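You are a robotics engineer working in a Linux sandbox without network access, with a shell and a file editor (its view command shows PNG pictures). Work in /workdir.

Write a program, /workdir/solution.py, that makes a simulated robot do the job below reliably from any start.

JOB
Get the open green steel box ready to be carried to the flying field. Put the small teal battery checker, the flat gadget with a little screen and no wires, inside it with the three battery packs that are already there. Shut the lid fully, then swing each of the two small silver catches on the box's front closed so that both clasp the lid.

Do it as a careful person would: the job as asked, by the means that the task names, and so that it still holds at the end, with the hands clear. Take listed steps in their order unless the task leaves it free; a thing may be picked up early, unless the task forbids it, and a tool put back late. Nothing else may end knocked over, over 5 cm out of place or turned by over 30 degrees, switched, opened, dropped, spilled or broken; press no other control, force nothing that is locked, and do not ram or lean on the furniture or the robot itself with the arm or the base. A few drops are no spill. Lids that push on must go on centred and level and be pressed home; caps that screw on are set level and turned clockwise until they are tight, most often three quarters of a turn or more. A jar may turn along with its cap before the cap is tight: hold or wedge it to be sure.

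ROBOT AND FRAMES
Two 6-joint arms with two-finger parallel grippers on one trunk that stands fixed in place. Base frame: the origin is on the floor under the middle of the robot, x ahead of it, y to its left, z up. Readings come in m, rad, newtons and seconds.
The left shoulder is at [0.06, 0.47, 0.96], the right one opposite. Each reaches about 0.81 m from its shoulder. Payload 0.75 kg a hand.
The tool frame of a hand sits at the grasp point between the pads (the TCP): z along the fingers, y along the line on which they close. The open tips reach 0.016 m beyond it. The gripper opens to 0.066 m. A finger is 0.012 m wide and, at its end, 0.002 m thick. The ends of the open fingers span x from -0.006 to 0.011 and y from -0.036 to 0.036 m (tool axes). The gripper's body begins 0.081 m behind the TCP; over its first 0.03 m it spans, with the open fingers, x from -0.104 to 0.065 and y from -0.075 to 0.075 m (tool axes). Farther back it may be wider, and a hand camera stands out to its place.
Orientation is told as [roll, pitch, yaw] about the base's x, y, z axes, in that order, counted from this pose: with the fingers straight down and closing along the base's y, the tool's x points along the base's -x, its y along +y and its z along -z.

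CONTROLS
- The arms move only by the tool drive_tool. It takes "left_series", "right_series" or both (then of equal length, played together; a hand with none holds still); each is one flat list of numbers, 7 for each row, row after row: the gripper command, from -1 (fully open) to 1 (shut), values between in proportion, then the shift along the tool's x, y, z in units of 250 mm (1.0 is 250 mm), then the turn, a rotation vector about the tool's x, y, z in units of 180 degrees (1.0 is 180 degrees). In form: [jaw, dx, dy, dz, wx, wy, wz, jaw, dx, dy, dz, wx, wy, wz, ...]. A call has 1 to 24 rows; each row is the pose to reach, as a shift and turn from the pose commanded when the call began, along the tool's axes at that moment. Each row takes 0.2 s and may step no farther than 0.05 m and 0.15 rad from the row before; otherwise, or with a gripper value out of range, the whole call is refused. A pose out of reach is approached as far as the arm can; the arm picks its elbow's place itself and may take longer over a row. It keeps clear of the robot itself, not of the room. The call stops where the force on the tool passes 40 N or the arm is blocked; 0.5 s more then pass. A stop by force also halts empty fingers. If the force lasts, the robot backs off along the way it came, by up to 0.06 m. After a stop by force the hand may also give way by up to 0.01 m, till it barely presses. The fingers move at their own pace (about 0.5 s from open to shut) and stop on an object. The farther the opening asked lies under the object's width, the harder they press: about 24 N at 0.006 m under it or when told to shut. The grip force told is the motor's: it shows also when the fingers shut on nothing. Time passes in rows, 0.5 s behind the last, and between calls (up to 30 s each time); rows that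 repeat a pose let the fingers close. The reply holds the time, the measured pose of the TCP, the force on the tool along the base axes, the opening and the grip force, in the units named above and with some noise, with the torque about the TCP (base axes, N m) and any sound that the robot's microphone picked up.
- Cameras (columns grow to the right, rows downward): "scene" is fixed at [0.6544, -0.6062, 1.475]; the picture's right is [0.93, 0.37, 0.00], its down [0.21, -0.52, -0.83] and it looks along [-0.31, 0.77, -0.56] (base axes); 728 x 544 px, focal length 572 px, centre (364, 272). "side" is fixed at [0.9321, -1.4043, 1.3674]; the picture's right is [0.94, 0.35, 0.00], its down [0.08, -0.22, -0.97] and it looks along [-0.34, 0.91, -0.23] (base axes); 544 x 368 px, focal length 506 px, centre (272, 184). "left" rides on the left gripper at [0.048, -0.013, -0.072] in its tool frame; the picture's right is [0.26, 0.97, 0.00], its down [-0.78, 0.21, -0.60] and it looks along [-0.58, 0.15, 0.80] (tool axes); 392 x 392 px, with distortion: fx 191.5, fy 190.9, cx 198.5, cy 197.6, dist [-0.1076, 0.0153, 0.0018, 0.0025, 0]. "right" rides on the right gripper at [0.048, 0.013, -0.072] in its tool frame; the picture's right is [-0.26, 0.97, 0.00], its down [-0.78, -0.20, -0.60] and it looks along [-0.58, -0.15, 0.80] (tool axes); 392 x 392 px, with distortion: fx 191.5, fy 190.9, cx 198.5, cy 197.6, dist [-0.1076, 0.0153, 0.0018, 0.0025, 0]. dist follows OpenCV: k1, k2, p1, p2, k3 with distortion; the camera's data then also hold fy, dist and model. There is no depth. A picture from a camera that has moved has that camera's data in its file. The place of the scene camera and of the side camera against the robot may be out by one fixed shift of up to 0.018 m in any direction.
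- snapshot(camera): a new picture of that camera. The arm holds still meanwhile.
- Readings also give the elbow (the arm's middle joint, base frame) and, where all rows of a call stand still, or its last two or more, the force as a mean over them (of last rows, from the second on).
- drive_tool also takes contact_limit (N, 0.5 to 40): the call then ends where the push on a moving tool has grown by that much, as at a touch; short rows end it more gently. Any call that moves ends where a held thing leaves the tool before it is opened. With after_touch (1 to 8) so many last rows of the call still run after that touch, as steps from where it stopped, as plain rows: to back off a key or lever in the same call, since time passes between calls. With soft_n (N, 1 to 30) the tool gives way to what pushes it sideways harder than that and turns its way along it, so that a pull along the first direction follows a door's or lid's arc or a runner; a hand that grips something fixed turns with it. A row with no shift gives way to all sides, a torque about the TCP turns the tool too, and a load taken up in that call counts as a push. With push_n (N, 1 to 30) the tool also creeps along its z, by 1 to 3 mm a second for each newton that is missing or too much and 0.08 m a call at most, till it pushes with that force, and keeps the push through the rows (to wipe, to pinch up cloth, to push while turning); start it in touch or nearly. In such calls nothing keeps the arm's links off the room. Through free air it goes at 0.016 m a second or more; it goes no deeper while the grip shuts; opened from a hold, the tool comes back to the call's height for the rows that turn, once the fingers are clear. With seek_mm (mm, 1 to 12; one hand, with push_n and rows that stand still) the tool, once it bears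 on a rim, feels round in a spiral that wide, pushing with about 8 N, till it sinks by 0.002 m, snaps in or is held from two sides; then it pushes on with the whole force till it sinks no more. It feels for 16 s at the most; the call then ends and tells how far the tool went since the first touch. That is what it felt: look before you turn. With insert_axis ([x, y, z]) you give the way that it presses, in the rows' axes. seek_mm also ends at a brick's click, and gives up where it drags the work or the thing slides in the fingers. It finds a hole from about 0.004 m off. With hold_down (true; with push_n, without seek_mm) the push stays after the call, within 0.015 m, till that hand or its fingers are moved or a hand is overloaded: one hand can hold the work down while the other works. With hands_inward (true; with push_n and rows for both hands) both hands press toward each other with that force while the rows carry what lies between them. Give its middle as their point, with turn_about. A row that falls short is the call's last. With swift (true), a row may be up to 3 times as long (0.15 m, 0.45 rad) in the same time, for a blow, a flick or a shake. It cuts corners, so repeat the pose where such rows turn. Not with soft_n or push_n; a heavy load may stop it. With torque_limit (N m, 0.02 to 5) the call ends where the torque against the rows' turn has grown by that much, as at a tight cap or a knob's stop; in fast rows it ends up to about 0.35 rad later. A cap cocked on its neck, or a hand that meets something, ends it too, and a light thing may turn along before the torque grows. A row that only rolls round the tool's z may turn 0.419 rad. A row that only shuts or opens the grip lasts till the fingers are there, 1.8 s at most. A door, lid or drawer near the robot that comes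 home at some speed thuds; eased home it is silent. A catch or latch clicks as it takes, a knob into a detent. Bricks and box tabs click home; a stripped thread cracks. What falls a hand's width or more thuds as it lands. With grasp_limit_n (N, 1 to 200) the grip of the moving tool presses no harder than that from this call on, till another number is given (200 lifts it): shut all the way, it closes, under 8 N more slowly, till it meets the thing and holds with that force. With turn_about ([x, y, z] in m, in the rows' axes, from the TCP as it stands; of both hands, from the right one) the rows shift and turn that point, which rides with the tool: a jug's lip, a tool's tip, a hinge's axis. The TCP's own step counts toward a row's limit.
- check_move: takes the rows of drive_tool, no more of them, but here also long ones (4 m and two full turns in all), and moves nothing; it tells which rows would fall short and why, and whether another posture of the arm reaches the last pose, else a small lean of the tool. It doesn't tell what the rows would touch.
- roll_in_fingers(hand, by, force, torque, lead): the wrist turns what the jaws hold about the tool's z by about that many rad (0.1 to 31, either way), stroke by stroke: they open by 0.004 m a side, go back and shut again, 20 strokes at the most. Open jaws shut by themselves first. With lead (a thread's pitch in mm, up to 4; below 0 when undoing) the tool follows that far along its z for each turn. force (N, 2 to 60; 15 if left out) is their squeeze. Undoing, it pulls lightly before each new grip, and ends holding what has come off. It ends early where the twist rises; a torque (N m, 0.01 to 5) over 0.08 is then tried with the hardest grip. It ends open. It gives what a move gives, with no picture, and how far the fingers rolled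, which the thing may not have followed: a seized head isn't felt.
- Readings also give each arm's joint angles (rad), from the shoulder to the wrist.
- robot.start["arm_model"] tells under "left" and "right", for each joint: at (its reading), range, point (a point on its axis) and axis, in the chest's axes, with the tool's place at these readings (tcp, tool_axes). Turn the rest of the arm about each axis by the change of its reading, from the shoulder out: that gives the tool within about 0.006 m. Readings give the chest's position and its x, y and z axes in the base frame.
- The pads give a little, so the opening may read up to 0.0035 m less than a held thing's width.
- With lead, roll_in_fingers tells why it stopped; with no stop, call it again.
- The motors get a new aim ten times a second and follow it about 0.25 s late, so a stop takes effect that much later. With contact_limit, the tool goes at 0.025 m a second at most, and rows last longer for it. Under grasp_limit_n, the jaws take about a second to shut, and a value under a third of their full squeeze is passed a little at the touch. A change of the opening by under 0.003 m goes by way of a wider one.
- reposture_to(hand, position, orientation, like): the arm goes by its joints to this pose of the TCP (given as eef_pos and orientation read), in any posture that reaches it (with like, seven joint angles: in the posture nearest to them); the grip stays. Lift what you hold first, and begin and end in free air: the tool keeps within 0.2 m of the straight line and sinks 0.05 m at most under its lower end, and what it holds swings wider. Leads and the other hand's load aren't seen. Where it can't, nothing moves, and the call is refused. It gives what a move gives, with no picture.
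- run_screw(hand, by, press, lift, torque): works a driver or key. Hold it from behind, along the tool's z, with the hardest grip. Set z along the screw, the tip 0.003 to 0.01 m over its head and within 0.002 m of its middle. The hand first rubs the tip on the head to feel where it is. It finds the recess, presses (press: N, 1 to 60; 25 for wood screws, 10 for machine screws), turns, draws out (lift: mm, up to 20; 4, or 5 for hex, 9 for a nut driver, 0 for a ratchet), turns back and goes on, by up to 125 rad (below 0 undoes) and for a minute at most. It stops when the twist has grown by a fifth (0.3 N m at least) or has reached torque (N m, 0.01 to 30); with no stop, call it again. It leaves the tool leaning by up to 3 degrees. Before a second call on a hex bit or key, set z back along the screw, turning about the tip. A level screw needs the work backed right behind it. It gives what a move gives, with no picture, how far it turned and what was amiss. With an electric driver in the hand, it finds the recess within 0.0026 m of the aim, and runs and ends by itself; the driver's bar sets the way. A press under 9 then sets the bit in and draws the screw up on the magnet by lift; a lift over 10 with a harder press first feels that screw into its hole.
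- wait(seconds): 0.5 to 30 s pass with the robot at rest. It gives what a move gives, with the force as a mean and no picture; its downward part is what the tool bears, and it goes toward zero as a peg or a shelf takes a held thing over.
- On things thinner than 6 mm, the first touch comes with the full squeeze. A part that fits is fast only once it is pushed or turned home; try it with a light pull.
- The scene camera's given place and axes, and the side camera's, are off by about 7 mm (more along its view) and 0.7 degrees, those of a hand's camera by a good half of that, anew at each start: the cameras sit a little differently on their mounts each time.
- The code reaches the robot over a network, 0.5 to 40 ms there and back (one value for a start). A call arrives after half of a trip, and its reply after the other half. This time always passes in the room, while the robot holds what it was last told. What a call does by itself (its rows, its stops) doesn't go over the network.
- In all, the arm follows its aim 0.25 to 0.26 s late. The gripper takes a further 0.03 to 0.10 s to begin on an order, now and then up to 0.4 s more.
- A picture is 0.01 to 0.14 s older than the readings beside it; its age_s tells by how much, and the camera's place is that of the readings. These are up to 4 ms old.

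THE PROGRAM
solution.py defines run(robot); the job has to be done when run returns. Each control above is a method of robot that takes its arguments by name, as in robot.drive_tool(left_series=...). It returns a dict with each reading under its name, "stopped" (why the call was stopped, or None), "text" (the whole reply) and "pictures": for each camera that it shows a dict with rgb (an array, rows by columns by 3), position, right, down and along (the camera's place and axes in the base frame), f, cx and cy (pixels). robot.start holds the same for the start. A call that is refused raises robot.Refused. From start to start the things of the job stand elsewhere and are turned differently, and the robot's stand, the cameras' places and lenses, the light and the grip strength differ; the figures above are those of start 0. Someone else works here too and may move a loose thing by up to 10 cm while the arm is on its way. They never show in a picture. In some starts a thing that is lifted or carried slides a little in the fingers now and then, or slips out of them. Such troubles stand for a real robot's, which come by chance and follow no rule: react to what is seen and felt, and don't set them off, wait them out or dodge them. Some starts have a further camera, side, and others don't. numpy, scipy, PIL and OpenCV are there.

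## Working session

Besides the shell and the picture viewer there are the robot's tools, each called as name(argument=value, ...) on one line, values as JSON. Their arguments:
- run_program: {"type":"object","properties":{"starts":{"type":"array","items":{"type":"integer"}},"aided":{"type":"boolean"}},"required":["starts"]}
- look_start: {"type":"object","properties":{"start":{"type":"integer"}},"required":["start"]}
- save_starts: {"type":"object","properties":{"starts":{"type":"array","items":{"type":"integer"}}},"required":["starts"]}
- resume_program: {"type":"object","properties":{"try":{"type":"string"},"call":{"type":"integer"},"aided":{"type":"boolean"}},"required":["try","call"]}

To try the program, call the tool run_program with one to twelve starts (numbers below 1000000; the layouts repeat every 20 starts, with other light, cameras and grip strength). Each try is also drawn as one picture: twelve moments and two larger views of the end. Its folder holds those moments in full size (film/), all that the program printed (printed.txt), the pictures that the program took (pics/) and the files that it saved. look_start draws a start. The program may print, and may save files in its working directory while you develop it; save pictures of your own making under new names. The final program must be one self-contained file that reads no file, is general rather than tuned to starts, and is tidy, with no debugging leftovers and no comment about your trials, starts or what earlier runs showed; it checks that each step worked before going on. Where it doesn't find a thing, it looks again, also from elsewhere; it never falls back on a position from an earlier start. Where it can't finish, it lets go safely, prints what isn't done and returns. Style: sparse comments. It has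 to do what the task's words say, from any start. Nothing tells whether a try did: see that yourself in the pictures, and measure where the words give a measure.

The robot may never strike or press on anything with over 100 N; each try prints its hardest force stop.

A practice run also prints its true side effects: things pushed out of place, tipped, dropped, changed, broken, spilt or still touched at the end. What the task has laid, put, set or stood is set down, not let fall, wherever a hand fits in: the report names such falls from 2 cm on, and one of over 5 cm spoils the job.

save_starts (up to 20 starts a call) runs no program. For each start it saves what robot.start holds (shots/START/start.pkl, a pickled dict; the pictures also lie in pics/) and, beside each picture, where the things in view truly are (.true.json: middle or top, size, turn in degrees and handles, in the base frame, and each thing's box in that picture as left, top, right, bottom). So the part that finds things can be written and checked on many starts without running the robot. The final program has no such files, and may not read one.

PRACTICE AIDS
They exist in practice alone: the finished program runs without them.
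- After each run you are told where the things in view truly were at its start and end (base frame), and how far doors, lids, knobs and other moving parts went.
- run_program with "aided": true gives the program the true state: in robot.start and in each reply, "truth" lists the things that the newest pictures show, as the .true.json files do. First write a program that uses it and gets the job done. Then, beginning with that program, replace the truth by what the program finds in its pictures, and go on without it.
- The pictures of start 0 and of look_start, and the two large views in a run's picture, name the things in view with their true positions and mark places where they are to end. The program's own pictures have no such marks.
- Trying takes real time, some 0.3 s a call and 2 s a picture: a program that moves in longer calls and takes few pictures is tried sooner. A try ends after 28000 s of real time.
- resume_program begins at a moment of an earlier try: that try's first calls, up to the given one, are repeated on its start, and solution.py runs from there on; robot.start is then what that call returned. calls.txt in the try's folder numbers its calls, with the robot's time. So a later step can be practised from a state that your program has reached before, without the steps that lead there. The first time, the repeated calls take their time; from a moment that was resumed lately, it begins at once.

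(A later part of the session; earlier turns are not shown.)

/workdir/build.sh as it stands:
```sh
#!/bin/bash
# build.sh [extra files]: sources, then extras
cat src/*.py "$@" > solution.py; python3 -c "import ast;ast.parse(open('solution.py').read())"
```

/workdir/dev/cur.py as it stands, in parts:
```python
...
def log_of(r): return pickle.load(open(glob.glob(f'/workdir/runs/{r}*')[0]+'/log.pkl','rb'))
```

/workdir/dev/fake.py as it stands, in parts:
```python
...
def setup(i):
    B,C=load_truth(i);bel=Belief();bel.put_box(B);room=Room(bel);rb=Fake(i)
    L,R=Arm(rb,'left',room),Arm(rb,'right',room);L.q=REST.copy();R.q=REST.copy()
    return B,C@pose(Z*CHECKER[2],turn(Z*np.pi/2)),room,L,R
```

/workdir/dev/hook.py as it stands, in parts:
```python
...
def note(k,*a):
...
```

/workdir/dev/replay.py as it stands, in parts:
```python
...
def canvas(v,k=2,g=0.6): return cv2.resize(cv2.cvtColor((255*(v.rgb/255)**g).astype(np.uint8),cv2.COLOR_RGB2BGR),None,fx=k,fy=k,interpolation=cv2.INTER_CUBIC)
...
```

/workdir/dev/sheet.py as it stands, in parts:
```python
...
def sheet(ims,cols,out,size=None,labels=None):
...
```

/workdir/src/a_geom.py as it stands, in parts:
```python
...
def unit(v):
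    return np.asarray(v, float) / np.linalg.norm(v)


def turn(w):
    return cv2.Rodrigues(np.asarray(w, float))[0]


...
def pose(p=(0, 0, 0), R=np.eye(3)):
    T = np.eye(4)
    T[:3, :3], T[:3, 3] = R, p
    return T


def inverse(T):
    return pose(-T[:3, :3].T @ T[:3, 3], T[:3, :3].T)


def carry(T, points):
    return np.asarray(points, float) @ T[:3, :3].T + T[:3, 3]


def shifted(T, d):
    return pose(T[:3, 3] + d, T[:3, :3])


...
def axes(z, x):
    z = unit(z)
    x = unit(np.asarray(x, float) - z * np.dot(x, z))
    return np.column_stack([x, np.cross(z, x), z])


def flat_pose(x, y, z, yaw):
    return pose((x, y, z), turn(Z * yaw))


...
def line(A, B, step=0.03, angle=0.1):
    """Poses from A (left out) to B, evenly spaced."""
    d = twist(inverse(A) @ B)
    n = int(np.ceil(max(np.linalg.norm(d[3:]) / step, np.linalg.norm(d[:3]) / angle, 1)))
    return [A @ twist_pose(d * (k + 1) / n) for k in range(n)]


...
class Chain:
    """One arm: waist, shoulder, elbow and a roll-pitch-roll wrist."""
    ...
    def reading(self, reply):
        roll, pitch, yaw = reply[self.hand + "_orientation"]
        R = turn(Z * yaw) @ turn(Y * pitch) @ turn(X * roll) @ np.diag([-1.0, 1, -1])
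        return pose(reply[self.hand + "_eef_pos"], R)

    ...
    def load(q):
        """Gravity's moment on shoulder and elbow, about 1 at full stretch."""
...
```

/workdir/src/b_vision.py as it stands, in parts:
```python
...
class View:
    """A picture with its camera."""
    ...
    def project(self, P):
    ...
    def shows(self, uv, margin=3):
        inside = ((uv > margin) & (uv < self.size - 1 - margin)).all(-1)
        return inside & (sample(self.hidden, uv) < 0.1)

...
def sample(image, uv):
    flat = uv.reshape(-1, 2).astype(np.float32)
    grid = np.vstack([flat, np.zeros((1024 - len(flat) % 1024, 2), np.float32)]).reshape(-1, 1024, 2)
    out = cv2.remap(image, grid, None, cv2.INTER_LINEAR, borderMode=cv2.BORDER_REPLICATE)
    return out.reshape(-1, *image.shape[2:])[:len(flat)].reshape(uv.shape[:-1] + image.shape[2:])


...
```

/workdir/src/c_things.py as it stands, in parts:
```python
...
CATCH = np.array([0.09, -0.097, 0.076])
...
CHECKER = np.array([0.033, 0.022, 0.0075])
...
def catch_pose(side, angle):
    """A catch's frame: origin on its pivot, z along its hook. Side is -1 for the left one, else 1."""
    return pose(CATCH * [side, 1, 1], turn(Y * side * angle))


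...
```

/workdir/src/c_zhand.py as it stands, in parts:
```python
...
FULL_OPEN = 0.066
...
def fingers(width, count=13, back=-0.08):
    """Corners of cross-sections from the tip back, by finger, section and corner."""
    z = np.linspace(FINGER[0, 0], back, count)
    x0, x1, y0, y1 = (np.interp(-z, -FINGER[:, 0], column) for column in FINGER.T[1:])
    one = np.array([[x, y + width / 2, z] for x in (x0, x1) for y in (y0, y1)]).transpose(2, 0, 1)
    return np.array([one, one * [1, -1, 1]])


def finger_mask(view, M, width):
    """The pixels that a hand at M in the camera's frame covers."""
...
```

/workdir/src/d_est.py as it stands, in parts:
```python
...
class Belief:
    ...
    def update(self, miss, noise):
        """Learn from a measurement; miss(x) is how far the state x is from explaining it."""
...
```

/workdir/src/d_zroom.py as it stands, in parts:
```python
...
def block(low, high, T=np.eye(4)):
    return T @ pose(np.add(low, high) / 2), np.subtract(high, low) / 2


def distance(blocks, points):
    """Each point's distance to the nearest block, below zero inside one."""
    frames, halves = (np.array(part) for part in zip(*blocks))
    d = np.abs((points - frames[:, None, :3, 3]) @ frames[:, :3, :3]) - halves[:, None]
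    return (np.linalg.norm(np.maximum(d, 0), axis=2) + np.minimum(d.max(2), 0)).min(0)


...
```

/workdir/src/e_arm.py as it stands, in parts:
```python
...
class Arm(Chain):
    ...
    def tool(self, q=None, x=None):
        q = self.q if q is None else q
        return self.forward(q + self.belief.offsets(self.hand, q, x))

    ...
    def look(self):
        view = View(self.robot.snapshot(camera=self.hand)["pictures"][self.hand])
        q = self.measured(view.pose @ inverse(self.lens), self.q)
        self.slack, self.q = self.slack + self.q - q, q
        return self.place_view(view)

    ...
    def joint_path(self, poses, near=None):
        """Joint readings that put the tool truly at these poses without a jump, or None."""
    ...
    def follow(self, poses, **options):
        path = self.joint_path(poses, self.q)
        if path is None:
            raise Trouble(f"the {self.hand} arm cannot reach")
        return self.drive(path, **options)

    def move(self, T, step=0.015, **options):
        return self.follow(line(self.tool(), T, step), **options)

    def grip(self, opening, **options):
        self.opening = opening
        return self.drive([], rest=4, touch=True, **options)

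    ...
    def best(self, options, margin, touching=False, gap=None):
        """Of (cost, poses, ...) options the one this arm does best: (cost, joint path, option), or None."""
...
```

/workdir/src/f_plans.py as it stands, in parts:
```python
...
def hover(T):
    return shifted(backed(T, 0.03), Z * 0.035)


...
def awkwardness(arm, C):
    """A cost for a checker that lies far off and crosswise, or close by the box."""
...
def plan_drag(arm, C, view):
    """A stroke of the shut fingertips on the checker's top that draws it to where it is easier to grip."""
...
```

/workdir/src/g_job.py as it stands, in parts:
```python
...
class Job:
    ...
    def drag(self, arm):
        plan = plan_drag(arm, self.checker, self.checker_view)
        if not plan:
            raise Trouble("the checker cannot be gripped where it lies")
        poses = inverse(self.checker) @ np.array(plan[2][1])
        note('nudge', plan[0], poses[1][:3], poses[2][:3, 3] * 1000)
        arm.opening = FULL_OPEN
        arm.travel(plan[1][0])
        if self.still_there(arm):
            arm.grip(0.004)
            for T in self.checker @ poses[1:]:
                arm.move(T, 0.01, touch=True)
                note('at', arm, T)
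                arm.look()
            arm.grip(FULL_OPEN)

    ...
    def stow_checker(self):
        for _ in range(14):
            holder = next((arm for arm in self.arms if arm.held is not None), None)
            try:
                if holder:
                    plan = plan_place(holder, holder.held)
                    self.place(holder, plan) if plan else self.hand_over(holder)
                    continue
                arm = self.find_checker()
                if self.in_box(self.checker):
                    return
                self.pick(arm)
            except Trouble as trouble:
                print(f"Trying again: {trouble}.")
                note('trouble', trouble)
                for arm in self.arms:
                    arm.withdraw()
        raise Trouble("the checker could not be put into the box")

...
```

```bash
cd /workdir && grep -v "miss\|box\| 0\.[0-5][0-9] " runs/010_start7/notes.txt | cut -c1-150 | head -24; grep -h "heard\|miss" runs/010_start1/notes.txt runs/010_start6/notes.txt | cut -c1-100
```

```text
[11] lying 1.00 74 [ 726.4 -205.2  753.5] yaw 86 ([0.723, -0.213, 0.761], 176.0, 0)
[19] pick None
[19] nudge 0.18989447315516012 [[-0.3  0.9  0.3 -0.0]
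 [ 0.6  0.4 -0.6  0.0]
 [-0.7  0.0 -0.7  0.0]] [14.5 73.2 20.0]
[21] lying 0.96 107 [ 728.0 -208.8  756.8] yaw 86 ([0.723, -0.213, 0.761], 176.0, 0)
[21] lying 0.96 107 [ 728.0 -208.9  756.8] yaw 86 ([0.723, -0.213, 0.761], 176.0, 0)
[23] at right [-2.4  3.5 -0.8 -0.7  0.2 -0.2] [-26.5, -9.7, 5.7]
[25] at right [-1.4 -0.8  0.9 -2.9  0.3 -0.8] [16.0, 11.5, -10.4]
[27] at right [ 2.0 -2.1 -6.0 -3.2  0.7 -2.3] [17.6, 9.0, -7.6]
[31] lying 0.92 47 [ 731.0 -113.6  754.0] yaw 82 ([0.726, -0.121, 0.761], 172.0, 0)
[31] pick None
[31] trouble the checker cannot be gripped where it lies
[33] lying 0.97 70 [ 729.8 -115.3  754.3] yaw 82 ([0.726, -0.121, 0.761], 172.0, 0)
[33] lying 0.99 71 [ 729.8 -115.2  754.2] yaw 82 ([0.726, -0.121, 0.761], 172.0, 0)
[33] pick None
[33] trouble the checker cannot be gripped where it lies
[35] lying 1.00 72 [ 729.6 -115.3  754.2] yaw 82 ([0.726, -0.121, 0.761], 172.0, 0)
[35] lying 1.00 72 [ 729.7 -115.2  754.1] yaw 82 ([0.726, -0.121, 0.761], 172.0, 0)
[35] pick None
[35] trouble the checker cannot be gripped where it lies
[37] lying 1.00 72 [ 729.9 -114.9  753.7] yaw 82 ([0.726, -0.121, 0.761], 172.0, 0)
[37] lying 1.00 72 [ 729.8 -114.9  753.7] yaw 82 ([0.726, -0.121, 0.761], 172.0, 0)
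[37] pick None
[2]    miss [ -7.3 -44.3  34.7   8.8   1.7  -5.2] surprise 1.1
[4]    miss [-6.8 -1.5 -3.8  4.2  1.0  1.1] surprise 1.1
[7]    miss [ 1.3 -5.0  2.8 -0.6  1.1  0.7] surprise 1.0
[21]    miss [-7.3 -2.5 -4.4  0.0 -1.2  1.6] surprise 1.5
[34]    miss [-2.6 -2.0 -5.1  2.3  0.2 -0.7] surprise 0.8
[43]    miss [ 2.4 -0.9 11.0 -1.7 -1.5  1.8] surprise 2.0
[46]    miss [ 0.1  2.0 -1.1 -0.6  0.1 -0.1] surprise 0.4
[59]    miss [ 1.0  7.9  1.6  0.3 -0.3 -0.0] surprise 1.2
[69]    miss [  3.6  -5.2 -25.4  -2.0  -8.7  -0.1] surprise 7.2
[3]    miss [45.8 -2.0 11.2 -1.8 -0.6  7.9] surprise 1.4
[5]    miss [-15.2  11.6  16.8  -7.2  -6.7  -2.4] surprise 1.7
[7]    miss [ 5.1 -6.4 -0.8  3.0  1.6 -0.9] surprise 1.3
[12]    miss [19.1  2.9 18.3  1.6 13.9 -0.4] surprise 0.7
[15]    miss [-6.2 -0.4  3.8 -0.1  0.7 -0.8] surprise 0.8
[18]    miss [ 2.2  2.6  1.0 -0.6  0.0 -0.9] surprise 0.5
[58]    miss [-0.2  1.6  2.1  0.1  0.3  0.3] surprise 0.4
[67]    miss [ 2.9 -2.0  3.0 -0.2 -0.8  0.5] surprise 0.9
[71]    miss [ 8.2 -4.9 -0.3  0.4  0.6  0.8] surprise 1.4
[83]    miss [ 2.4  1.8 13.1  1.5  0.3 -0.3] surprise 2.3
[88]    miss [ 2.8  1.9 11.0  1.6  0.5  0.4] surprise 1.8
[98]    miss [-0.4  3.3 15.1 -0.2 -1.3  1.3] surprise 2.2
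```

```bash
cd /workdir && cat > dev/tr.py <<'E'
"""tr RUN first last [thing]: tool and true thing by call"""
from dev.cur import *
run,a,b=sys.argv[1],int(sys.argv[2]),int(sys.argv[3]);name=sys.argv[4] if len(sys.argv)>4 else 'battery checker'
st,log=log_of(run)
for k in range(a,min(b,len(log))+1):
    n,kw,r=log[k-1];t=[(t['centre'],t.get('yaw'),t.get('tilt'),t.get('now')) for t in r.get('truth',[]) if t['name']==name]
    if n=='drive_tool':
        h='left' if 'left_series' in kw else 'right';print(k,r['clock'],h,len(kw[h+'_series'])//7,r[h+'_eef_pos'],r[h+'_gripper_width'],r[h+'_ft_force'],t,r['stopped'] or '')
    else: print(k,kw.get('camera'),t)
E
python3 -m dev.tr 010_start7 18 31; python3 -m dev.tr 008_start7 18 23; ls runs/010_start7/pics | head -30 | tr '\n' ' '
```

```text
18 left [([0.723, -0.213, 0.761], 176.0, 0, None)]
19 45.7 left 17 [0.3359, 0.4699, 1.1472] 0.066 [-0.2, -1.5, -8.0] [([0.723, -0.213, 0.761], 176.0, 0, None)] 
20 50.6 right 21 [0.6954, -0.2117, 0.8243] 0.066 [-19.7, -8.5, 5.3] [([0.723, -0.213, 0.761], 176.0, 0, None)] 
21 right [([0.723, -0.213, 0.761], 176.0, 0, None)]
22 52.4 right 4 [0.6951, -0.2092, 0.8248] 0.0045 [-20.7, -8.3, 3.5] [([0.723, -0.213, 0.761], 176.0, 0, None)] 
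23 54.6 right 8 [0.7191, -0.2073, 0.7727] 0.0045 [-26.5, -9.7, 5.7] [([0.726, -0.121, 0.761], 172.0, 0, None)] 
24 right [([0.726, -0.121, 0.761], 172.0, 0, None)]
25 57.1 right 10 [0.6541, -0.1843, 0.7755] 0.0045 [16.0, 11.5, -10.4] [([0.726, -0.121, 0.761], 172.0, 0, None)] 
26 right [([0.726, -0.121, 0.761], 172.0, 0, None)]
27 59.3 right 8 [0.634, -0.1923, 0.8332] 0.0045 [17.6, 9.0, -7.6] [([0.726, -0.121, 0.761], 172.0, 0, None)] 
28 right [([0.726, -0.121, 0.761], 172.0, 0, None)]
29 61.0 right 4 [0.6327, -0.1928, 0.8321] 0.0655 [17.6, 9.1, -6.5] [([0.726, -0.121, 0.761], 172.0, 0, None)] 
30 66.0 right 22 [0.6483, -0.2593, 0.8606] 0.0655 [-3.0, 0.7, -7.4] [([0.726, -0.121, 0.761], 172.0, 0, None)] 
31 right [([0.726, -0.121, 0.761], 172.0, 0, None)]
18 left [([0.723, -0.213, 0.761], 176.0, 0, None)]
19 46.7 left 17 [0.3357, 0.4697, 1.1458] 0.066 [2.1, -1.5, -7.4] [([0.723, -0.213, 0.761], 176.0, 0, None)] 
20 51.7 right 21 [0.6601, -0.1861, 0.8159] 0.066 [-14.9, -9.2, 4.7] [([0.693, -0.155, 0.761], 178.0, 0, None)] 
21 right [([0.691, -0.152, 0.761], 178.0, 0, None)]
22 57.1 right 24 [0.6471, -0.2556, 0.8555] 0.066 [20.4, 5.6, -5.7] [([0.68, -0.129, 0.761], 178.0, 0, None)] 
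23 right [([0.68, -0.129, 0.761], 178.0, 0, None)]
000_left.json 000_left.png 000_right.json 000_right.png 000_scene.json 000_scene.png 000_side.json 000_side.png 005_right.json 005_right.png 008_right.json 008_right.png 010_right.json 010_right.png 014_right.json 014_right.png 018_left.json 018_left.png 021_left.json 021_left.png 023_left.json 023_left.png 027_right.json 027_right.png 031_right.json 031_right.png 033_right.json 033_right.png 036_right.json 036_right.png 
```

```bash
cd /workdir && cat > dev/ed.py <<'E'
def sub(f,a,b):
    f='/workdir/src/'+f;s=open(f).read();assert s.count(a)==1,(f,a,s.count(a));open(f,'w').write(s.replace(a,b))
def between(f,a,b,new):
    f='/workdir/src/'+f;s=open(f).read();i=s.index(a);j=s.index(b,i) if b else len(s);open(f,'w').write(s[:i]+new+s[j:])
E
python3 - <<'E'
from dev.ed import *
between('f_plans.py','def plan_drag(','def plan_handover','''def plan_drag(arm, C, view):
    """A stroke of the shut fingertips on the checker's top that draws it to where it is easier to grip."""
    away, starts, options = unit((C[:3, 3] - arm.shoulder) * [1, 1, 0]), [], []
    near_side = np.clip(-0.04 * away @ C[:3, :3], 0.008 - CHECKER, CHECKER - 0.008) * [1, 1, 0]
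    for pitch, aside, flip, share in itertools.product(np.radians([10, 25, 35, 45, 50, 54]), np.radians([0, -30, 30]),
                                                       (1, -1), (0, 0.5, 1)):
        R = axes(turn(Z * aside) @ away * np.sin(pitch) - Z * np.cos(pitch), away * flip)
        tip = min(fingers(0)[0, 0] @ R.T, key=lambda corner: corner[2])
        first = pose(carry(C, share * near_side + Z * (CHECKER[2] - 0.005)) - tip, R)
        if arm.joint_path([first]):
            starts.append((pitch / 2 + share / 2, first))
    for yaw, length in itertools.product(np.arange(18) * np.pi / 9, (0.03, 0.05, 0.07, 0.09)):
        way = turn(Z * yaw) @ away
        gain = awkwardness(arm, C) - awkwardness(arm, shifted(C, way * length))
        ahead = C[:3, 3] + way * (length + 0.035) - Z * CHECKER[2]
        if gain > 0.2 and not any(view.off_bench(ahead + np.cross(Z, way) * aside) for aside in (-0.03, 0, 0.03)):
            for cost, first in starts:
                last = shifted(first, way * length)
                options.append((cost + 8 * length - 2 * gain, [hover(first), first, last, hover(last)]))
    return arm.best(options, 0.008, True)


''')
E
./build.sh dev/hook.py; cat > dev/p7.py <<'E'
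from dev.fake import *
class V:
    def off_bench(s,p): return False
B,C,room,L,R=setup(7)
for d in (0.72,0.74,0.75,0.755,0.76,0.765,0.77,0.78):
    a=unit((0.666,0.349,0));C=flat_pose(*(R.shoulder+a*d)[:2],0.7575,np.radians(82));t=time.time();n=plan_drag(R,C,V())
    print(d,n and ((n[2][1][2][:3,3]-n[2][1][1][:3,3])*1000,'pitch %.0f'%np.degrees(np.arccos(-n[2][1][1][2,2])),n[1][1]),round(time.time()-t,1))
E
python3 -m dev.p7; python3 - <<'E'
import pickle
s=pickle.load(open('/workdir/shots/7/start.pkl','rb'));print(s['arm_model']['right']['range'])
E
```

```text
0.72 (array([-89.1978, -11.9897,   0.0000]), 'pitch 35', array([ 0.4735,  1.1817,  0.6475,  0.0081,  0.7015, -0.0137])) 0.4
0.74 (array([-69.3761,  -9.3253,   0.0000]), 'pitch 45', array([ 0.4734,  1.1660,  0.7606,  0.0158,  0.4296, -0.0209])) 0.2
0.75 (array([-69.3761,  -9.3253,   0.0000]), 'pitch 45', array([ 0.4640,  1.1526,  0.7884,  0.0327,  0.4155, -0.0431])) 0.1
0.755 (array([-69.3761,  -9.3253,   0.0000]), 'pitch 45', array([ 0.4642,  1.1813,  0.7291,  0.0303,  0.4460, -0.0404])) 0.1
0.76 (array([-48.8440,  10.6894,   0.0000]), 'pitch 50', array([ 0.4639,  1.1644,  0.8122,  0.0498,  0.2927, -0.0598])) 0.0
0.765 (array([-48.8440,  10.6894,   0.0000]), 'pitch 50', array([ 0.4641,  1.1916,  0.7555,  0.0450,  0.3222, -0.0547])) 0.0
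0.77 (array([-30.5457,  39.5848,   0.0000]), 'pitch 54', array([ 0.4639,  1.1922,  0.7961,  0.0724,  0.2114, -0.0818])) 0.0
0.78 None 0.0
[[-3.05433, 3.05433], [-1.81514, 1.22173], [0.0, 0.0], [0.03491, 3.10669], [-3.05433, 3.05433], [-1.8326, 2.19911], [-3.05433, 3.05433]]
```

run_program(starts=[7], aided=true)

```text
start 7: the program crashed; ended at 339 s after 191 calls; force stops 0; side effects: none; picture: runs/011_start7/film.png
truly, at the start (base frame, m): battery checker middle [0.723, -0.213, 0.761], turned 176.0 degrees; battery safety box middle [0.502, 0.113, 0.805], turned -45.0 degrees; safety box lid middle [0.585, 0.197, 0.952], turned to 105.0 degrees (shut 0.0, open 105.0); left box catch middle [0.366, 0.109, 0.823], turned to 60.0 degrees (shut 0.0, open 60.0); right box catch middle [0.498, -0.023, 0.823], turned to 60.0 degrees (shut 0.0, open 60.0); battery pack middle [0.438, 0.153, 0.77], turned -44.0 degrees; battery pack middle [0.463, 0.186, 0.765], turned -45.0 degrees; battery pack middle [0.488, 0.219, 0.765], turned -46.0 degrees; red battery wire middle [0.49, 0.096, 0.761]; red battery wire middle [0.507, 0.134, 0.761]; black battery wire middle [0.497, 0.103, 0.761]; black battery wire middle [0.515, 0.142, 0.761]
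truly, at the end (base frame, m): battery checker middle [0.758, -0.203, 0.761], turned 178.0 degrees; battery safety box middle [0.502, 0.113, 0.805], turned -45.0 degrees; safety box lid middle [0.585, 0.197, 0.952], turned to 105.0 degrees (shut 0.0, open 105.0); left box catch middle [0.366, 0.109, 0.823], turned to 60.0 degrees (shut 0.0, open 60.0); right box catch middle [0.498, -0.023, 0.823], turned to 60.0 degrees (shut 0.0, open 60.0); battery pack middle [0.87, -0.01, 0.766], turned 48.0 degrees; battery pack middle [0.831, 0.032, 0.764], turned 41.0 degrees; flux brush middle [0.955, -0.142, 0.758], turned 133.0 degrees; orange pack's plug middle [0.525, 0.069, 0.757], turned -134.0 degrees; radio power switch middle [0.744, 0.117, 0.799], turned to -18.0 degrees (shut -18.0, open 18.0); pitch stick middle [0.794, 0.109, 0.804], turned to 0.0 degrees (shut -25.0, open 25.0); pitch stick gimbal middle [0.794, 0.109, 0.786], turned to -0.0 degrees (shut -22.0, open 22.0); purple pack's plug middle [0.542, 0.107, 0.757], turned -135.0 degrees; black battery wire middle [0.913, 0.046, 0.758]; red battery wire middle [0.921, 0.039, 0.758]; red battery wire middle [0.886, 0.073, 0.758]
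truly, parts that move: safety box lid turns from 0 (shut) to 105 (open) degrees: 105 at the start, 105 to 105 on the way, 105 at the end; left box catch turns from 0 (shut) to 60 (open) degrees: 60 at the start, 60 to 60 on the way, 60 at the end; right box catch turns from 0 (shut) to 60 (open) degrees: 60 at the start, 60 to 60 on the way, 60 at the end; rear right motor turns from 0 (shut) to 360 (open) degrees: -0 at the start, -0 to -0 on the way, -0 at the end; front battery strap turns from -20 (shut) to 20 (open) degrees: 0 at the start, 0 to 0 on the way, 0 at the end; rear battery strap turns from -20 (shut) to 20 (open) degrees: 0 at the start, 0 to 0 on the way, 0 at the end; front right motor turns from 0 (shut) to 360 (open) degrees: -0 at the start, -0 to -0 on the way, -0 at the end; carton lid turns from 0 (shut) to 150 (open) degrees: -0 at the start, -0 to -0 on the way, -0 at the end
Traceback (most recent call last):
  File "solution.py", line 1388, in run
    try: _run(spy)
         ~~~~^^^^^
  File "solution.py", line 1348, in run
    job.stow_checker()
    ~~~~~~~~~~~~~~~~^^
  File "solution.py", line 1292, in stow_checker
    raise Trouble("the checker could not be put into the box")
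<run_path>.Trouble: the checker could not be put into the box
```

```bash
cd /workdir && python3 -m dev.tr 011_start7 20 66 | grep "right [0-9]" | cut -c1-170; grep -A3 "nudge" runs/011_start7/notes.txt | head -12| cut -c1-150
```

```text
20 51.0 right 21 [0.6986, -0.2223, 0.8291] 0.066 [-23.5, -9.5, 2.5] [([0.723, -0.213, 0.761], 176.0, 0, None)] 
22 52.8 right 4 [0.6998, -0.2205, 0.8302] 0.0045 [-6.5, -2.9, 4.3] [([0.723, -0.213, 0.761], 176.0, 0, None)] 
23 55.0 right 8 [0.7154, -0.2152, 0.7796] 0.0045 [-28.6, -10.0, 7.2] [([0.726, -0.212, 0.761], 176.0, 0, None)] 
25 57.5 right 10 [0.6481, -0.1937, 0.7767] 0.0045 [21.5, 10.4, -8.0] [([0.726, -0.212, 0.761], 176.0, 0, None)] 
27 59.7 right 8 [0.632, -0.2002, 0.8371] 0.0045 [19.5, 9.9, -6.1] [([0.726, -0.212, 0.761], 176.0, 0, None)] 
29 61.5 right 4 [0.63, -0.2012, 0.836] 0.0655 [13.2, 5.2, -7.1] [([0.726, -0.212, 0.761], 176.0, 0, None)] 
30 66.8 right 24 [0.6451, -0.2564, 0.8571] 0.0655 [17.2, 5.2, -5.5] [([0.726, -0.212, 0.761], 176.0, 0, None)] 
31 67.8 right 2 [0.6444, -0.2581, 0.8581] 0.0655 [10.2, 2.9, -6.5] [([0.726, -0.212, 0.761], 176.0, 0, None)] 
33 73.9 right 24 [0.6887, -0.234, 0.8316] 0.0655 [-18.7, -7.3, 3.3] [([0.726, -0.212, 0.761], 176.0, 0, None)] 
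34 75.3 right 4 [0.6951, -0.2296, 0.8295] 0.0655 [-24.6, -9.7, 2.0] [([0.726, -0.212, 0.761], 176.0, 0, None)] 
36 77.1 right 4 [0.6951, -0.2276, 0.83] 0.0043 [0.8, 0.6, 3.3] [([0.726, -0.212, 0.761], 176.0, 0, None)] 
37 79.2 right 8 [0.7131, -0.2224, 0.7795] 0.0043 [-28.9, -10.4, 7.3] [([0.731, -0.212, 0.761], 177.0, 0, None)] 
39 82.2 right 12 [0.6259, -0.1933, 0.7765] 0.0043 [19.5, 10.3, -8.0] [([0.731, -0.212, 0.761], 177.0, 0, None)] 
41 84.3 right 8 [0.6092, -0.2005, 0.8349] 0.0043 [18.6, 8.6, -6.7] [([0.731, -0.212, 0.761], 177.0, 0, None)] 
43 86.1 right 4 [0.6081, -0.2025, 0.8344] 0.066 [19.6, 10.0, -6.3] [([0.731, -0.212, 0.761], 177.0, 0, None)] 
44 91.6 right 24 [0.6513, -0.259, 0.8571] 0.066 [-6.6, -1.3, 2.6] [([0.731, -0.212, 0.761], 177.0, 0, None)] 
46 97.6 right 24 [0.692, -0.2325, 0.8312] 0.066 [-25.8, -10.4, 1.6] [([0.731, -0.212, 0.761], 177.0, 0, None)] 
47 99.0 right 4 [0.6965, -0.2296, 0.8293] 0.066 [-24.6, -10.2, 4.1] [([0.731, -0.212, 0.761], 177.0, 0, None)] 
49 100.8 right 4 [0.6974, -0.2294, 0.8294] 0.004 [-23.5, -8.9, 3.7] [([0.731, -0.212, 0.761], 177.0, 0, None)] 
50 103.1 right 9 [0.7199, -0.2219, 0.7796] 0.004 [-29.6, -9.9, 8.0] [([0.737, -0.211, 0.761], 178.0, 0, None)] 
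52 106.1 right 12 [0.6329, -0.1948, 0.7755] 0.004 [20.8, 9.8, -8.3] [([0.737, -0.211, 0.761], 178.0, 0, None)] 
54 108.4 right 9 [0.6149, -0.2022, 0.8332] 0.004 [3.8, 1.8, -7.9] [([0.737, -0.211, 0.761], 178.0, 0, None)] 
56 110.2 right 4 [0.615, -0.2021, 0.8342] 0.066 [6.8, 2.1, -7.0] [([0.737, -0.211, 0.761], 178.0, 0, None)] 
57 115.6 right 24 [0.6552, -0.2567, 0.8536] 0.066 [-20.9, -5.0, 1.5] [([0.737, -0.211, 0.761], 178.0, 0, None)] 
58 116.5 right 2 [0.6574, -0.2581, 0.8556] 0.066 [-20.9, -3.5, 2.0] [([0.737, -0.211, 0.761], 178.0, 0, None)] 
60 122.7 right 24 [0.7078, -0.2195, 0.8285] 0.066 [-22.3, -8.0, 4.0] [([0.737, -0.211, 0.761], 178.0, 0, None)] 
61 124.0 right 4 [0.7123, -0.2126, 0.827] 0.066 [-20.8, -9.3, 4.4] [([0.737, -0.211, 0.761], 178.0, 0, None)] 
63 125.8 right 4 [0.7131, -0.2119, 0.8275] 0.0043 [-22.9, -9.6, 3.2] [([0.737, -0.211, 0.761], 178.0, 0, None)] 
64 127.9 right 8 [0.7349, -0.2067, 0.7787] 0.0043 [-27.0, -11.1, 8.1] [([0.741, -0.21, 0.761], 178.0, 0, None)] 
66 130.9 right 12 [0.649, -0.1766, 0.775] 0.0043 [16.2, 11.3, -11.3] [([0.74, -0.21, 0.761], 178.0, 0, None)] 
[19] nudge -0.48567505222110646 [[-0.4  0.9  0.3 -0.0]
 [ 0.7  0.4 -0.5  0.0]
 [-0.6  0.0 -0.8  0.0]] [ 6.1 77.5 20.7]
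[21] lying 0.97 102 [ 727.8 -209.2  755.8] yaw 86 ([0.723, -0.213, 0.761], 176.0, 0)
--
[32] nudge -0.5525202985141555 [[-0.4  0.9  0.2 -0.0]
 [ 0.7  0.4 -0.5  0.0]
 [-0.6  0.0 -0.8  0.0]] [  3.6 103.7  20.7]
[35] lying 0.94 84 [ 730.8 -207.7  755.5] yaw 86 ([0.726, -0.212, 0.761], 176.0, 0)
--
[45] nudge -0.6517452412911052 [[-0.3  0.9  0.2 -0.0]
 [ 0.7  0.4 -0.5  0.0]
```

```bash
cd /workdir && python3 - <<'E'
from dev.ed import *
between('g_job.py','            for T in self.checker @ poses[1:]:','            arm.grip(FULL_OPEN)','''            _, first, last, above = self.checker @ poses
            press = -0.008 * Z
            arm.move(shifted(first, 0.012 * Z))
            arm.follow(line(arm.tool(), shifted(first, press), 0.005)
                       + line(shifted(first, press), shifted(last, press), 0.008), touch=True)
            note('at', arm, last)
            arm.look()
            arm.move(shifted(arm.tool(), 0.05 * Z))
''')
sub('f_plans.py','share * near_side + Z * (CHECKER[2] - 0.005)','share * near_side + Z * CHECKER[2]')
sub('f_plans.py','if arm.joint_path([first]):','if arm.joint_path([shifted(first, -0.01 * Z)]):')
sub('f_plans.py','[hover(first), first, last, hover(last)]','[hover(first), first, last, shifted(last, 0.05 * Z)]')
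sub('g_job.py','_, first, last, above = self','_, first, last, _ = self')
sub('g_job.py','for _ in range(14):','for _ in range(6):')
E
./build.sh dev/hook.py; python3 -m dev.p7 | cut -c1-80
```

```text
0.72 (array([-79.7178, -41.7740,   0.0000]), 'pitch 45', array([ 0.6008,  1.1187
0.74 (array([-69.3761,  -9.3253,   0.0000]), 'pitch 45', array([ 0.4734,  1.1555
0.75 (array([-69.3761,  -9.3253,   0.0000]), 'pitch 45', array([ 0.4640,  1.1421
0.755 (array([-60.6227, -66.5199,   0.0000]), 'pitch 45', array([ 0.4642,  1.170
0.76 (array([-48.8440,  10.6894,   0.0000]), 'pitch 50', array([ 0.4639,  1.1533
0.765 (array([-30.5457,  39.5848,   0.0000]), 'pitch 54', array([ 0.4638,  1.155
0.77 None 0.0
0.78 None 0.0
```

run_program(starts=[7], aided=true)

```text
start 7: the program ran to its end; ended at 236 s after 107 calls; force stops 0; side effects: none; picture: runs/012_start7/film.png
truly, at the start (base frame, m): battery checker middle [0.723, -0.213, 0.761], turned 176.0 degrees; battery safety box middle [0.502, 0.113, 0.805], turned -45.0 degrees; safety box lid middle [0.585, 0.197, 0.952], turned to 105.0 degrees (shut 0.0, open 105.0); left box catch middle [0.366, 0.109, 0.823], turned to 60.0 degrees (shut 0.0, open 60.0); right box catch middle [0.498, -0.023, 0.823], turned to 60.0 degrees (shut 0.0, open 60.0); battery pack middle [0.438, 0.153, 0.77], turned -44.0 degrees; battery pack middle [0.463, 0.186, 0.765], turned -45.0 degrees; battery pack middle [0.488, 0.219, 0.765], turned -46.0 degrees; red battery wire middle [0.49, 0.096, 0.761]; red battery wire middle [0.507, 0.134, 0.761]; black battery wire middle [0.497, 0.103, 0.761]; black battery wire middle [0.515, 0.142, 0.761]
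truly, at the end (base frame, m): battery checker middle [0.579, 0.037, 0.764], turned -135.0 degrees; battery safety box middle [0.502, 0.114, 0.805], turned -45.0 degrees; safety box lid middle [0.5, 0.112, 0.862], turned to -0.0 degrees (shut 0.0, open 105.0); left box catch middle [0.364, 0.11, 0.827], turned to 0.0 degrees (shut 0.0, open 60.0); right box catch middle [0.498, -0.024, 0.827], turned to 0.0 degrees (shut 0.0, open 60.0); yellow propeller middle [0.415, 0.57, 0.784], turned -45.0 degrees; rear right motor middle [0.427, 0.565, 0.772], turned to -0.0 degrees (shut 0.0, open 360.0); drone's battery socket middle [0.389, 0.655, 0.791], turned 106.0 degrees; front battery strap middle [0.505, 0.621, 0.796], turned to 0.0 degrees (shut -20.0, open 20.0); pink propeller middle [0.543, 0.516, 0.784], turned -45.0 degrees; rear battery strap middle [0.48, 0.65, 0.786], turned to 0.0 degrees (shut -20.0, open 20.0); front right motor middle [0.554, 0.527, 0.772], turned to -0.0 degrees (shut 0.0, open 360.0); carton lid middle [0.296, 0.793, 0.844], turned to -0.0 degrees (shut 0.0, open 150.0); racing drone middle [0.494, 0.638, 0.782], turned 73.0 degrees
truly, parts that move: safety box lid turns from 0 (shut) to 105 (open) degrees: 105 at the start, -0 to 105 on the way, -0 at the end; left box catch turns from 0 (shut) to 60 (open) degrees: 60 at the start, -0 to 60 on the way, 0 at the end; right box catch turns from 0 (shut) to 60 (open) degrees: 60 at the start, -0 to 60 on the way, 0 at the end; rear right motor turns from 0 (shut) to 360 (open) degrees: -0 at the start, -0 to -0 on the way, -0 at the end; front battery strap turns from -20 (shut) to 20 (open) degrees: 0 at the start, 0 to 0 on the way, 0 at the end; rear battery strap turns from -20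 (shut) to 20 (open) degrees: 0 at the start, 0 to 0 on the way, 0 at the end; front right motor turns from 0 (shut) to 360 (open) degrees: -0 at the start, -0 to -0 on the way, -0 at the end; carton lid turns from 0 (shut) to 150 (open) degrees: -0 at the start, -0 to -0 on the way, -0 at the end
```

```bash
cd /workdir && python3 -m dev.tr 012_start7 20 42 | grep "t [0-9]" | cut -c1-170; grep "pick\|grip\|held\|heard\|troub" runs/012_start7/notes.txt | cut -c1-170
```

```text
20 52.0 right 20 [0.6896, -0.2289, 0.8343] 0.066 [-13.8, -5.1, 3.6] [([0.723, -0.213, 0.761], 176.0, 0, None)] 
22 53.9 right 4 [0.6907, -0.228, 0.8351] 0.0045 [7.1, 2.3, 4.3] [([0.723, -0.213, 0.761], 176.0, 0, None)] 
23 55.6 right 6 [0.707, -0.224, 0.7893] 0.0045 [-28.7, -10.1, 3.6] [([0.723, -0.213, 0.761], 176.0, 0, None)] 
24 59.4 right 16 [0.6453, -0.2025, 0.7797] 0.0045 [21.6, 9.3, -4.2] [([0.662, -0.194, 0.761], 176.0, 0, None)] 
26 61.2 right 6 [0.6475, -0.202, 0.8331] 0.0045 [-1.6, -0.6, -7.5] [([0.661, -0.193, 0.761], 176.0, 0, None)] 
27 62.9 right 4 [0.6485, -0.2016, 0.8354] 0.0655 [8.3, 3.0, -7.9] [([0.661, -0.193, 0.761], 176.0, 0, None)] 
28 68.3 right 24 [0.6462, -0.2574, 0.8515] 0.0655 [20.0, 5.8, -5.7] [([0.661, -0.193, 0.761], 176.0, 0, None)] 
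29 69.4 right 2 [0.6457, -0.2588, 0.8536] 0.0655 [21.8, 4.9, -6.1] [([0.661, -0.193, 0.761], 176.0, 0, None)] 
31 71.9 right 7 [0.6502, -0.2342, 0.8119] 0.0655 [-28.9, -5.1, 2.5] [([0.661, -0.193, 0.761], 176.0, 0, None)] 
33 73.7 right 6 [0.653, -0.2135, 0.7685] 0.0655 [-17.7, -5.5, 6.3] [([0.661, -0.193, 0.761], 176.0, 0, None)] 
35 74.9 right 3 [0.6519, -0.2141, 0.758] 0.0655 [-27.8, -6.1, 6.2] [([0.661, -0.193, 0.761], 176.0, 0, None)] 
36 76.4 right 4 [0.6529, -0.2148, 0.7582] 0.043 [-28.6, -6.3, 6.3] [([0.663, -0.19, 0.762], 169.0, 0, None)] 
37 78.2 right 6 [0.652, -0.216, 0.8074] 0.043 [6.8, 1.7, -8.7] [([0.662, -0.191, 0.811], 169.0, 0, None)] 
39 82.8 right 17 [0.495, 0.0088, 0.9157] 0.043 [5.4, 4.0, 5.3] [([0.498, 0.036, 0.92], 180.0, 0, None)] 
41 87.2 left 19 [0.4973, 0.097, 0.989] 0.066 [3.0, -1.3, 6.7] [([0.498, 0.036, 0.918], 180.0, 0, None)] 
[19] pick None
[30] pick ('5.9', [array([  58.3,    5.1, -160.2])])
[36] gripped right 0.043 29.6
[38] held 1.00 105 [ 663.8 -186.2  805.8] yaw 79 change [   0.5   -2.8 -135.2    2.1   -2.1    1.2] ([0.662, -0.191, 0.811], 169.0, 0)
[40] held 0.89 96 [499.2  40.3 916.6] yaw 89 change [-4.3 70.0 -6.7 -0.3  0.2  3.0] ([0.498, 0.036, 0.92], 180.0, 0)
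[42] held 0.92 56 [497.8  41.9 914.3] yaw 89 change [ 24.1 -65.4   2.1   1.7   1.5  -2.1] ([0.498, 0.036, 0.918], 180.0, 0)
[44] held 0.81 64 [497.8  39.6 912.6] yaw 90 change [ 12.6 -30.4  15.5  -0.5   1.5  -4.0] ([0.497, 0.036, 0.917], 180.0, 1)
[46] gripped left 0.043 29.9
[50] held 0.90 86 [496.3  40.0 908.5] yaw -90 change [ 0.9 39.0  3.6  0.1  0.2 -0.9] ([0.496, 0.036, 0.913], 180.0, 0)
[52] held 0.88 84 [580.7  40.1 899.9] yaw -44 change [ 6.4 -0.4 -0.5  1.1  0.0 -0.4] ([0.579, 0.038, 0.905], -135.0, 1)
```

```bash
cd /workdir && cat > dev/cd.py <<'E'
"""catch data: views with closed lid -> (run, call, View, M, truth angles)"""
from dev.replay import *
def data(runs):
    out=[]
    for run in runs:
        d=glob.glob(f'/workdir/runs/{run}*')[0];st,log=pickle.load(open(d+'/log.pkl','rb'));N=pickle.load(open(d+'/notes.pkl','rb'))
        for n,k,M,*rest in N:
            if k=='box':
                name,kw,r=log[n-1];v=View(r['pictures'][kw['camera']]);tr={}
                for l in log[:n]: tr.update({t['name']:t.get('now') for t in l[2].get('truth',[])})
                cam=kw['camera'];lens=inverse(Chain(st,cam).reading(st))@View(st['pictures'][cam]).pose
                v.hidden=finger_mask(v,inverse(lens),0.066)
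                out.append((run,n,v,M,rest[0],[tr.get(s+' box catch') for s in('left','right')],tr.get('safety box lid')))
    return out
if __name__=='__main__':
    ims=[];lab=[]
    for run,n,v,M,lid,tr,tl in data(sys.argv[1:]):
        if lid: continue
        for s,a in zip((-1,1),tr):
            K=4;im=canvas(v,K,0.7);c=v.project(carry(M,CATCH*[s,1,1]+[s*.01,0,.01]))
            if not v.shows(c[None],10)[0]: continue
            c=(c*K).astype(int);im=cv2.copyMakeBorder(im,200,200,200,200,0);ims.append(im[c[1]:c[1]+400,c[0]:c[0]+400]);lab.append(f'{run[-2:]} {n} {s} {a}')
    sheet(ims,6,'v/s.png',250,lab)
E
python3 -m dev.cd 010_start1 010_start6 012_start7
```

```text
(no output)
```

View /workdir/v/s.png

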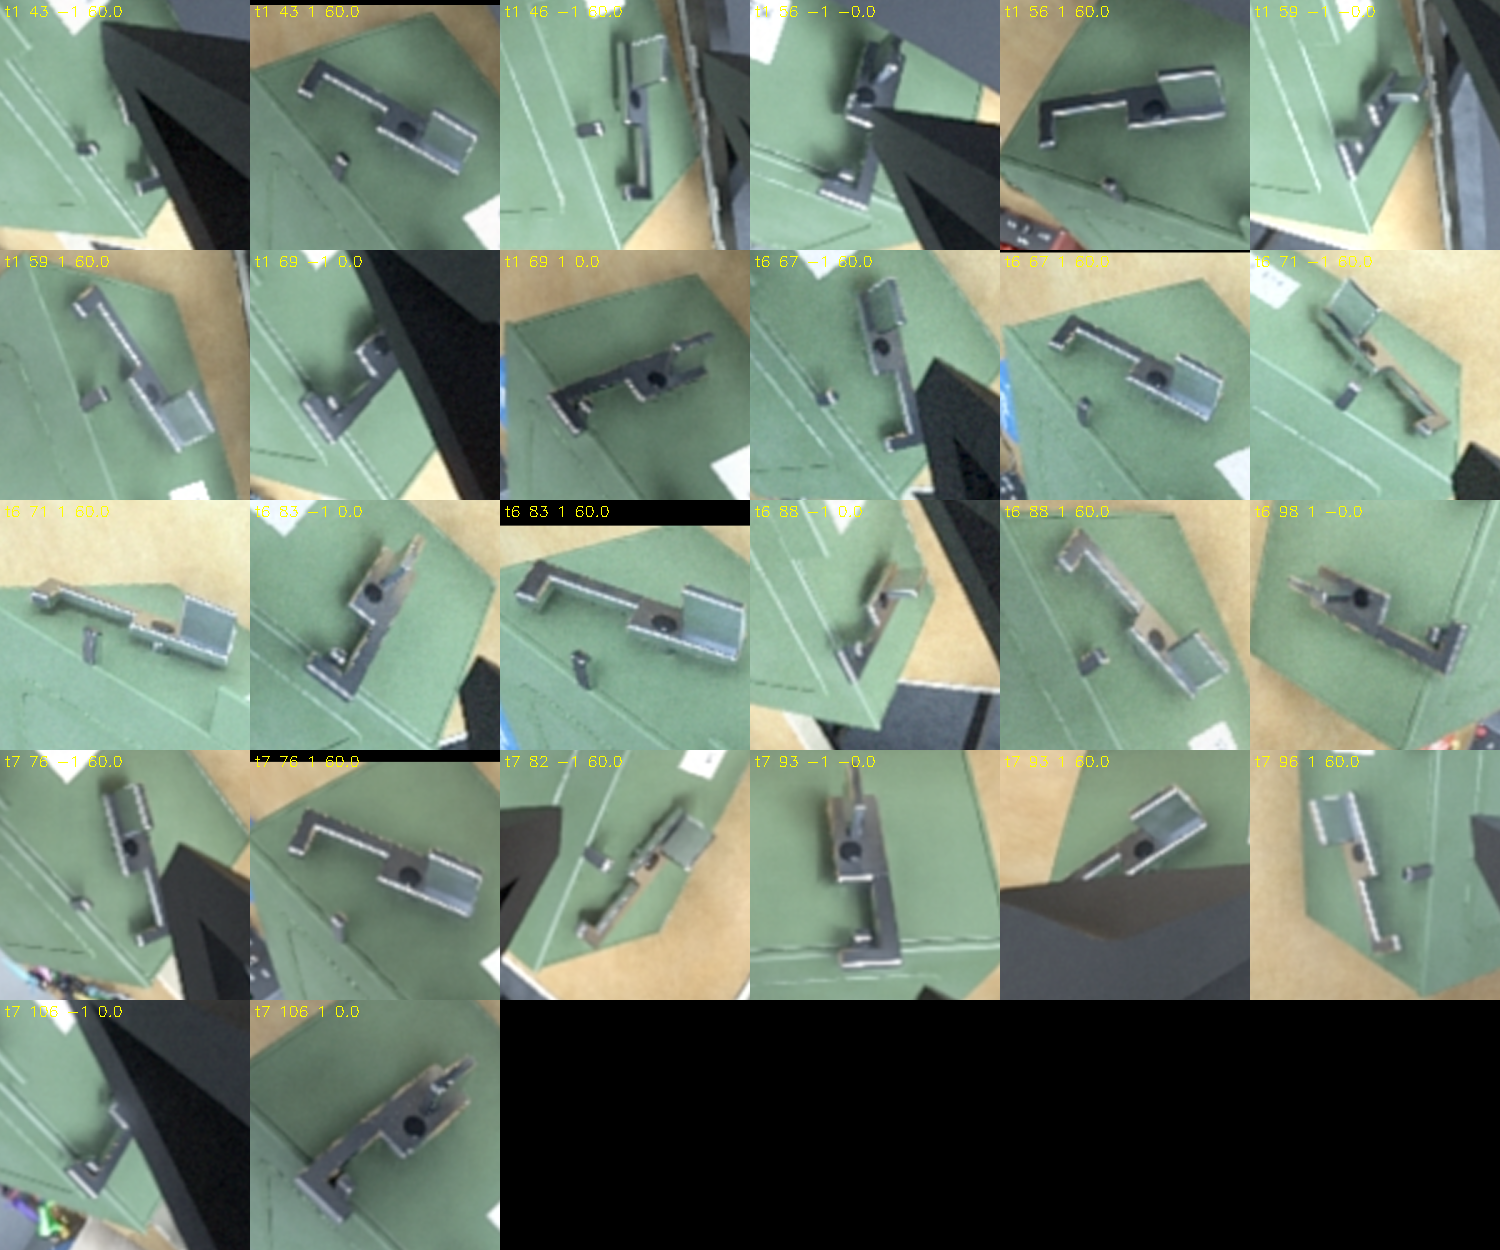

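```bash
cd /workdir && cat >> src/c_things.py <<'E'
def catch_angle(view, M, side):
    """The angle at which a catch's bare metal shows against the box at M in the camera's frame, or None."""
    x, z = np.mgrid[-0.0145:0.02:0.002, -0.035:0.054:0.002].reshape(2, -1)
    parts = [block((-0.007, -1, -0.028), (0.012, 1, 0.009)), block((0.005, -1, 0), (0.012, 1, 0.046)),
             block((-0.008, -1, 0.04), (0.012, 1, 0.046))]
    gap = distance(parts, np.column_stack([x, 0 * x, z]))
    points = np.column_stack([side * x, 0 * x, z])
    metal, paint = gap < 0, (gap > 0.002) & (gap < 0.007)
    best = 0, None
    for angle, across, up in itertools.product(np.radians(np.arange(-6, 70, 2)), *[np.arange(-3, 4) * 0.0012] * 2):
        uv = view.project(carry(M @ shifted(catch_pose(side, angle), (across, 0, up)), points))
        green = sample(view.green, uv)
        contrast = green[paint].mean() - green[metal].mean()
        if contrast > best[0]:
            best = contrast, angle, view.shows(uv[metal]).mean(), across, up
    return best


E
cat > dev/c3.py <<'E'
from dev.cd import *
for run,n,v,M,lid,tr,tl in data(sys.argv[1:]):
    if lid: continue
    out=[]
    for s,a in zip((-1,1),tr):
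        b=catch_angle(v,M,s);out.append('%4s: '%a+('%.2f %3.0f vis %.2f (%.0f %.0f)'%(b[0],np.degrees(b[1]),b[2],b[3]*1e3,b[4]*1e3) if b[1] is not None else 'none'))
    print(run[-7:],n,' | '.join(out))
E
time python3 -m dev.c3 008_start10 008_start16 010_start1 010_start6 012_start7
```

```text
start10 41 60.0: 0.14  -6 vis 0.23 (1 4) | 60.0: 0.82  58 vis 1.00 (2 -1)
start10 44 60.0: 0.62  58 vis 1.00 (-4 -4) | 60.0: 0.62  58 vis 1.00 (2 -1)
start10 55  1.2: 0.67  -2 vis 0.93 (-4 1) | 60.0: 0.73  60 vis 1.00 (2 0)
start10 58  1.2: 0.67   0 vis 1.00 (-4 2) | 60.0: 0.72  60 vis 1.00 (2 -2)
start10 70  1.2: 0.13  -6 vis 0.14 (2 4) | -0.0: 0.82   0 vis 1.00 (2 0)
start16 64 60.0: 0.31  56 vis 0.75 (-1 -1) | 60.0: 0.63  60 vis 1.00 (1 0)
start16 68 60.0: 0.49  58 vis 1.00 (-2 -2) | 60.0: 0.39  60 vis 1.00 (2 -1)
start16 80 -0.0: 0.75  -2 vis 1.00 (-2 1) | 60.0: 0.50  60 vis 0.51 (4 -1)
start16 84 -0.0: none | 60.0: 0.57  58 vis 1.00 (2 -1)
start16 94  0.0: 0.55   0 vis 0.29 (-4 0) |  0.0: 0.77  -2 vis 1.00 (2 1)
_start1 43 60.0: 0.36  60 vis 0.49 (-2 -2) | 60.0: 0.77  60 vis 1.00 (2 0)
_start1 46 60.0: 0.57  56 vis 1.00 (-4 -4) | 60.0: 0.46  68 vis 0.45 (4 -4)
_start1 56 -0.0: 0.73   0 vis 0.94 (-2 1) | 60.0: 0.67  60 vis 1.00 (2 0)
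_start1 59 -0.0: 0.72  -4 vis 1.00 (-4 2) | 60.0: 0.71  60 vis 1.00 (2 -4)
_start1 69  0.0: 0.56  -2 vis 0.80 (-2 1) |  0.0: 0.75  -2 vis 1.00 (4 1)
_start6 67 60.0: 0.58  56 vis 0.94 (-4 -1) | 60.0: 0.80  60 vis 1.00 (2 0)
_start6 71 60.0: 0.38  60 vis 1.00 (-4 -4) | 60.0: 0.44  54 vis 1.00 (2 -1)
_start6 83  0.0: 0.73   0 vis 1.00 (-2 1) | 60.0: 0.70  60 vis 1.00 (2 0)
_start6 88  0.0: 0.55  -2 vis 1.00 (-2 0) | 60.0: 0.61  58 vis 1.00 (2 -2)
_start6 98  0.0: none | -0.0: 0.67  -2 vis 1.00 (4 1)
_start7 76 60.0: 0.54  60 vis 0.69 (-4 -1) | 60.0: 0.77  58 vis 1.00 (2 -1)
_start7 82 60.0: 0.49  58 vis 1.00 (-4 -4) | 60.0: 0.46   6 vis 0.22 (-4 4)
_start7 93 -0.0: 0.75   0 vis 1.00 (-1 0) | 60.0: 0.34  58 vis 0.93 (2 -1)
_start7 96 -0.0: 0.00  14 vis 0.00 (-1 -1) | 60.0: 0.60  60 vis 1.00 (1 -1)
_start7 106  0.0: 0.51   0 vis 0.37 (-4 1) |  0.0: 0.80  -2 vis 1.00 (2 1)
real	0m9.836s
user	0m9.573s
sys	0m0.459s
```

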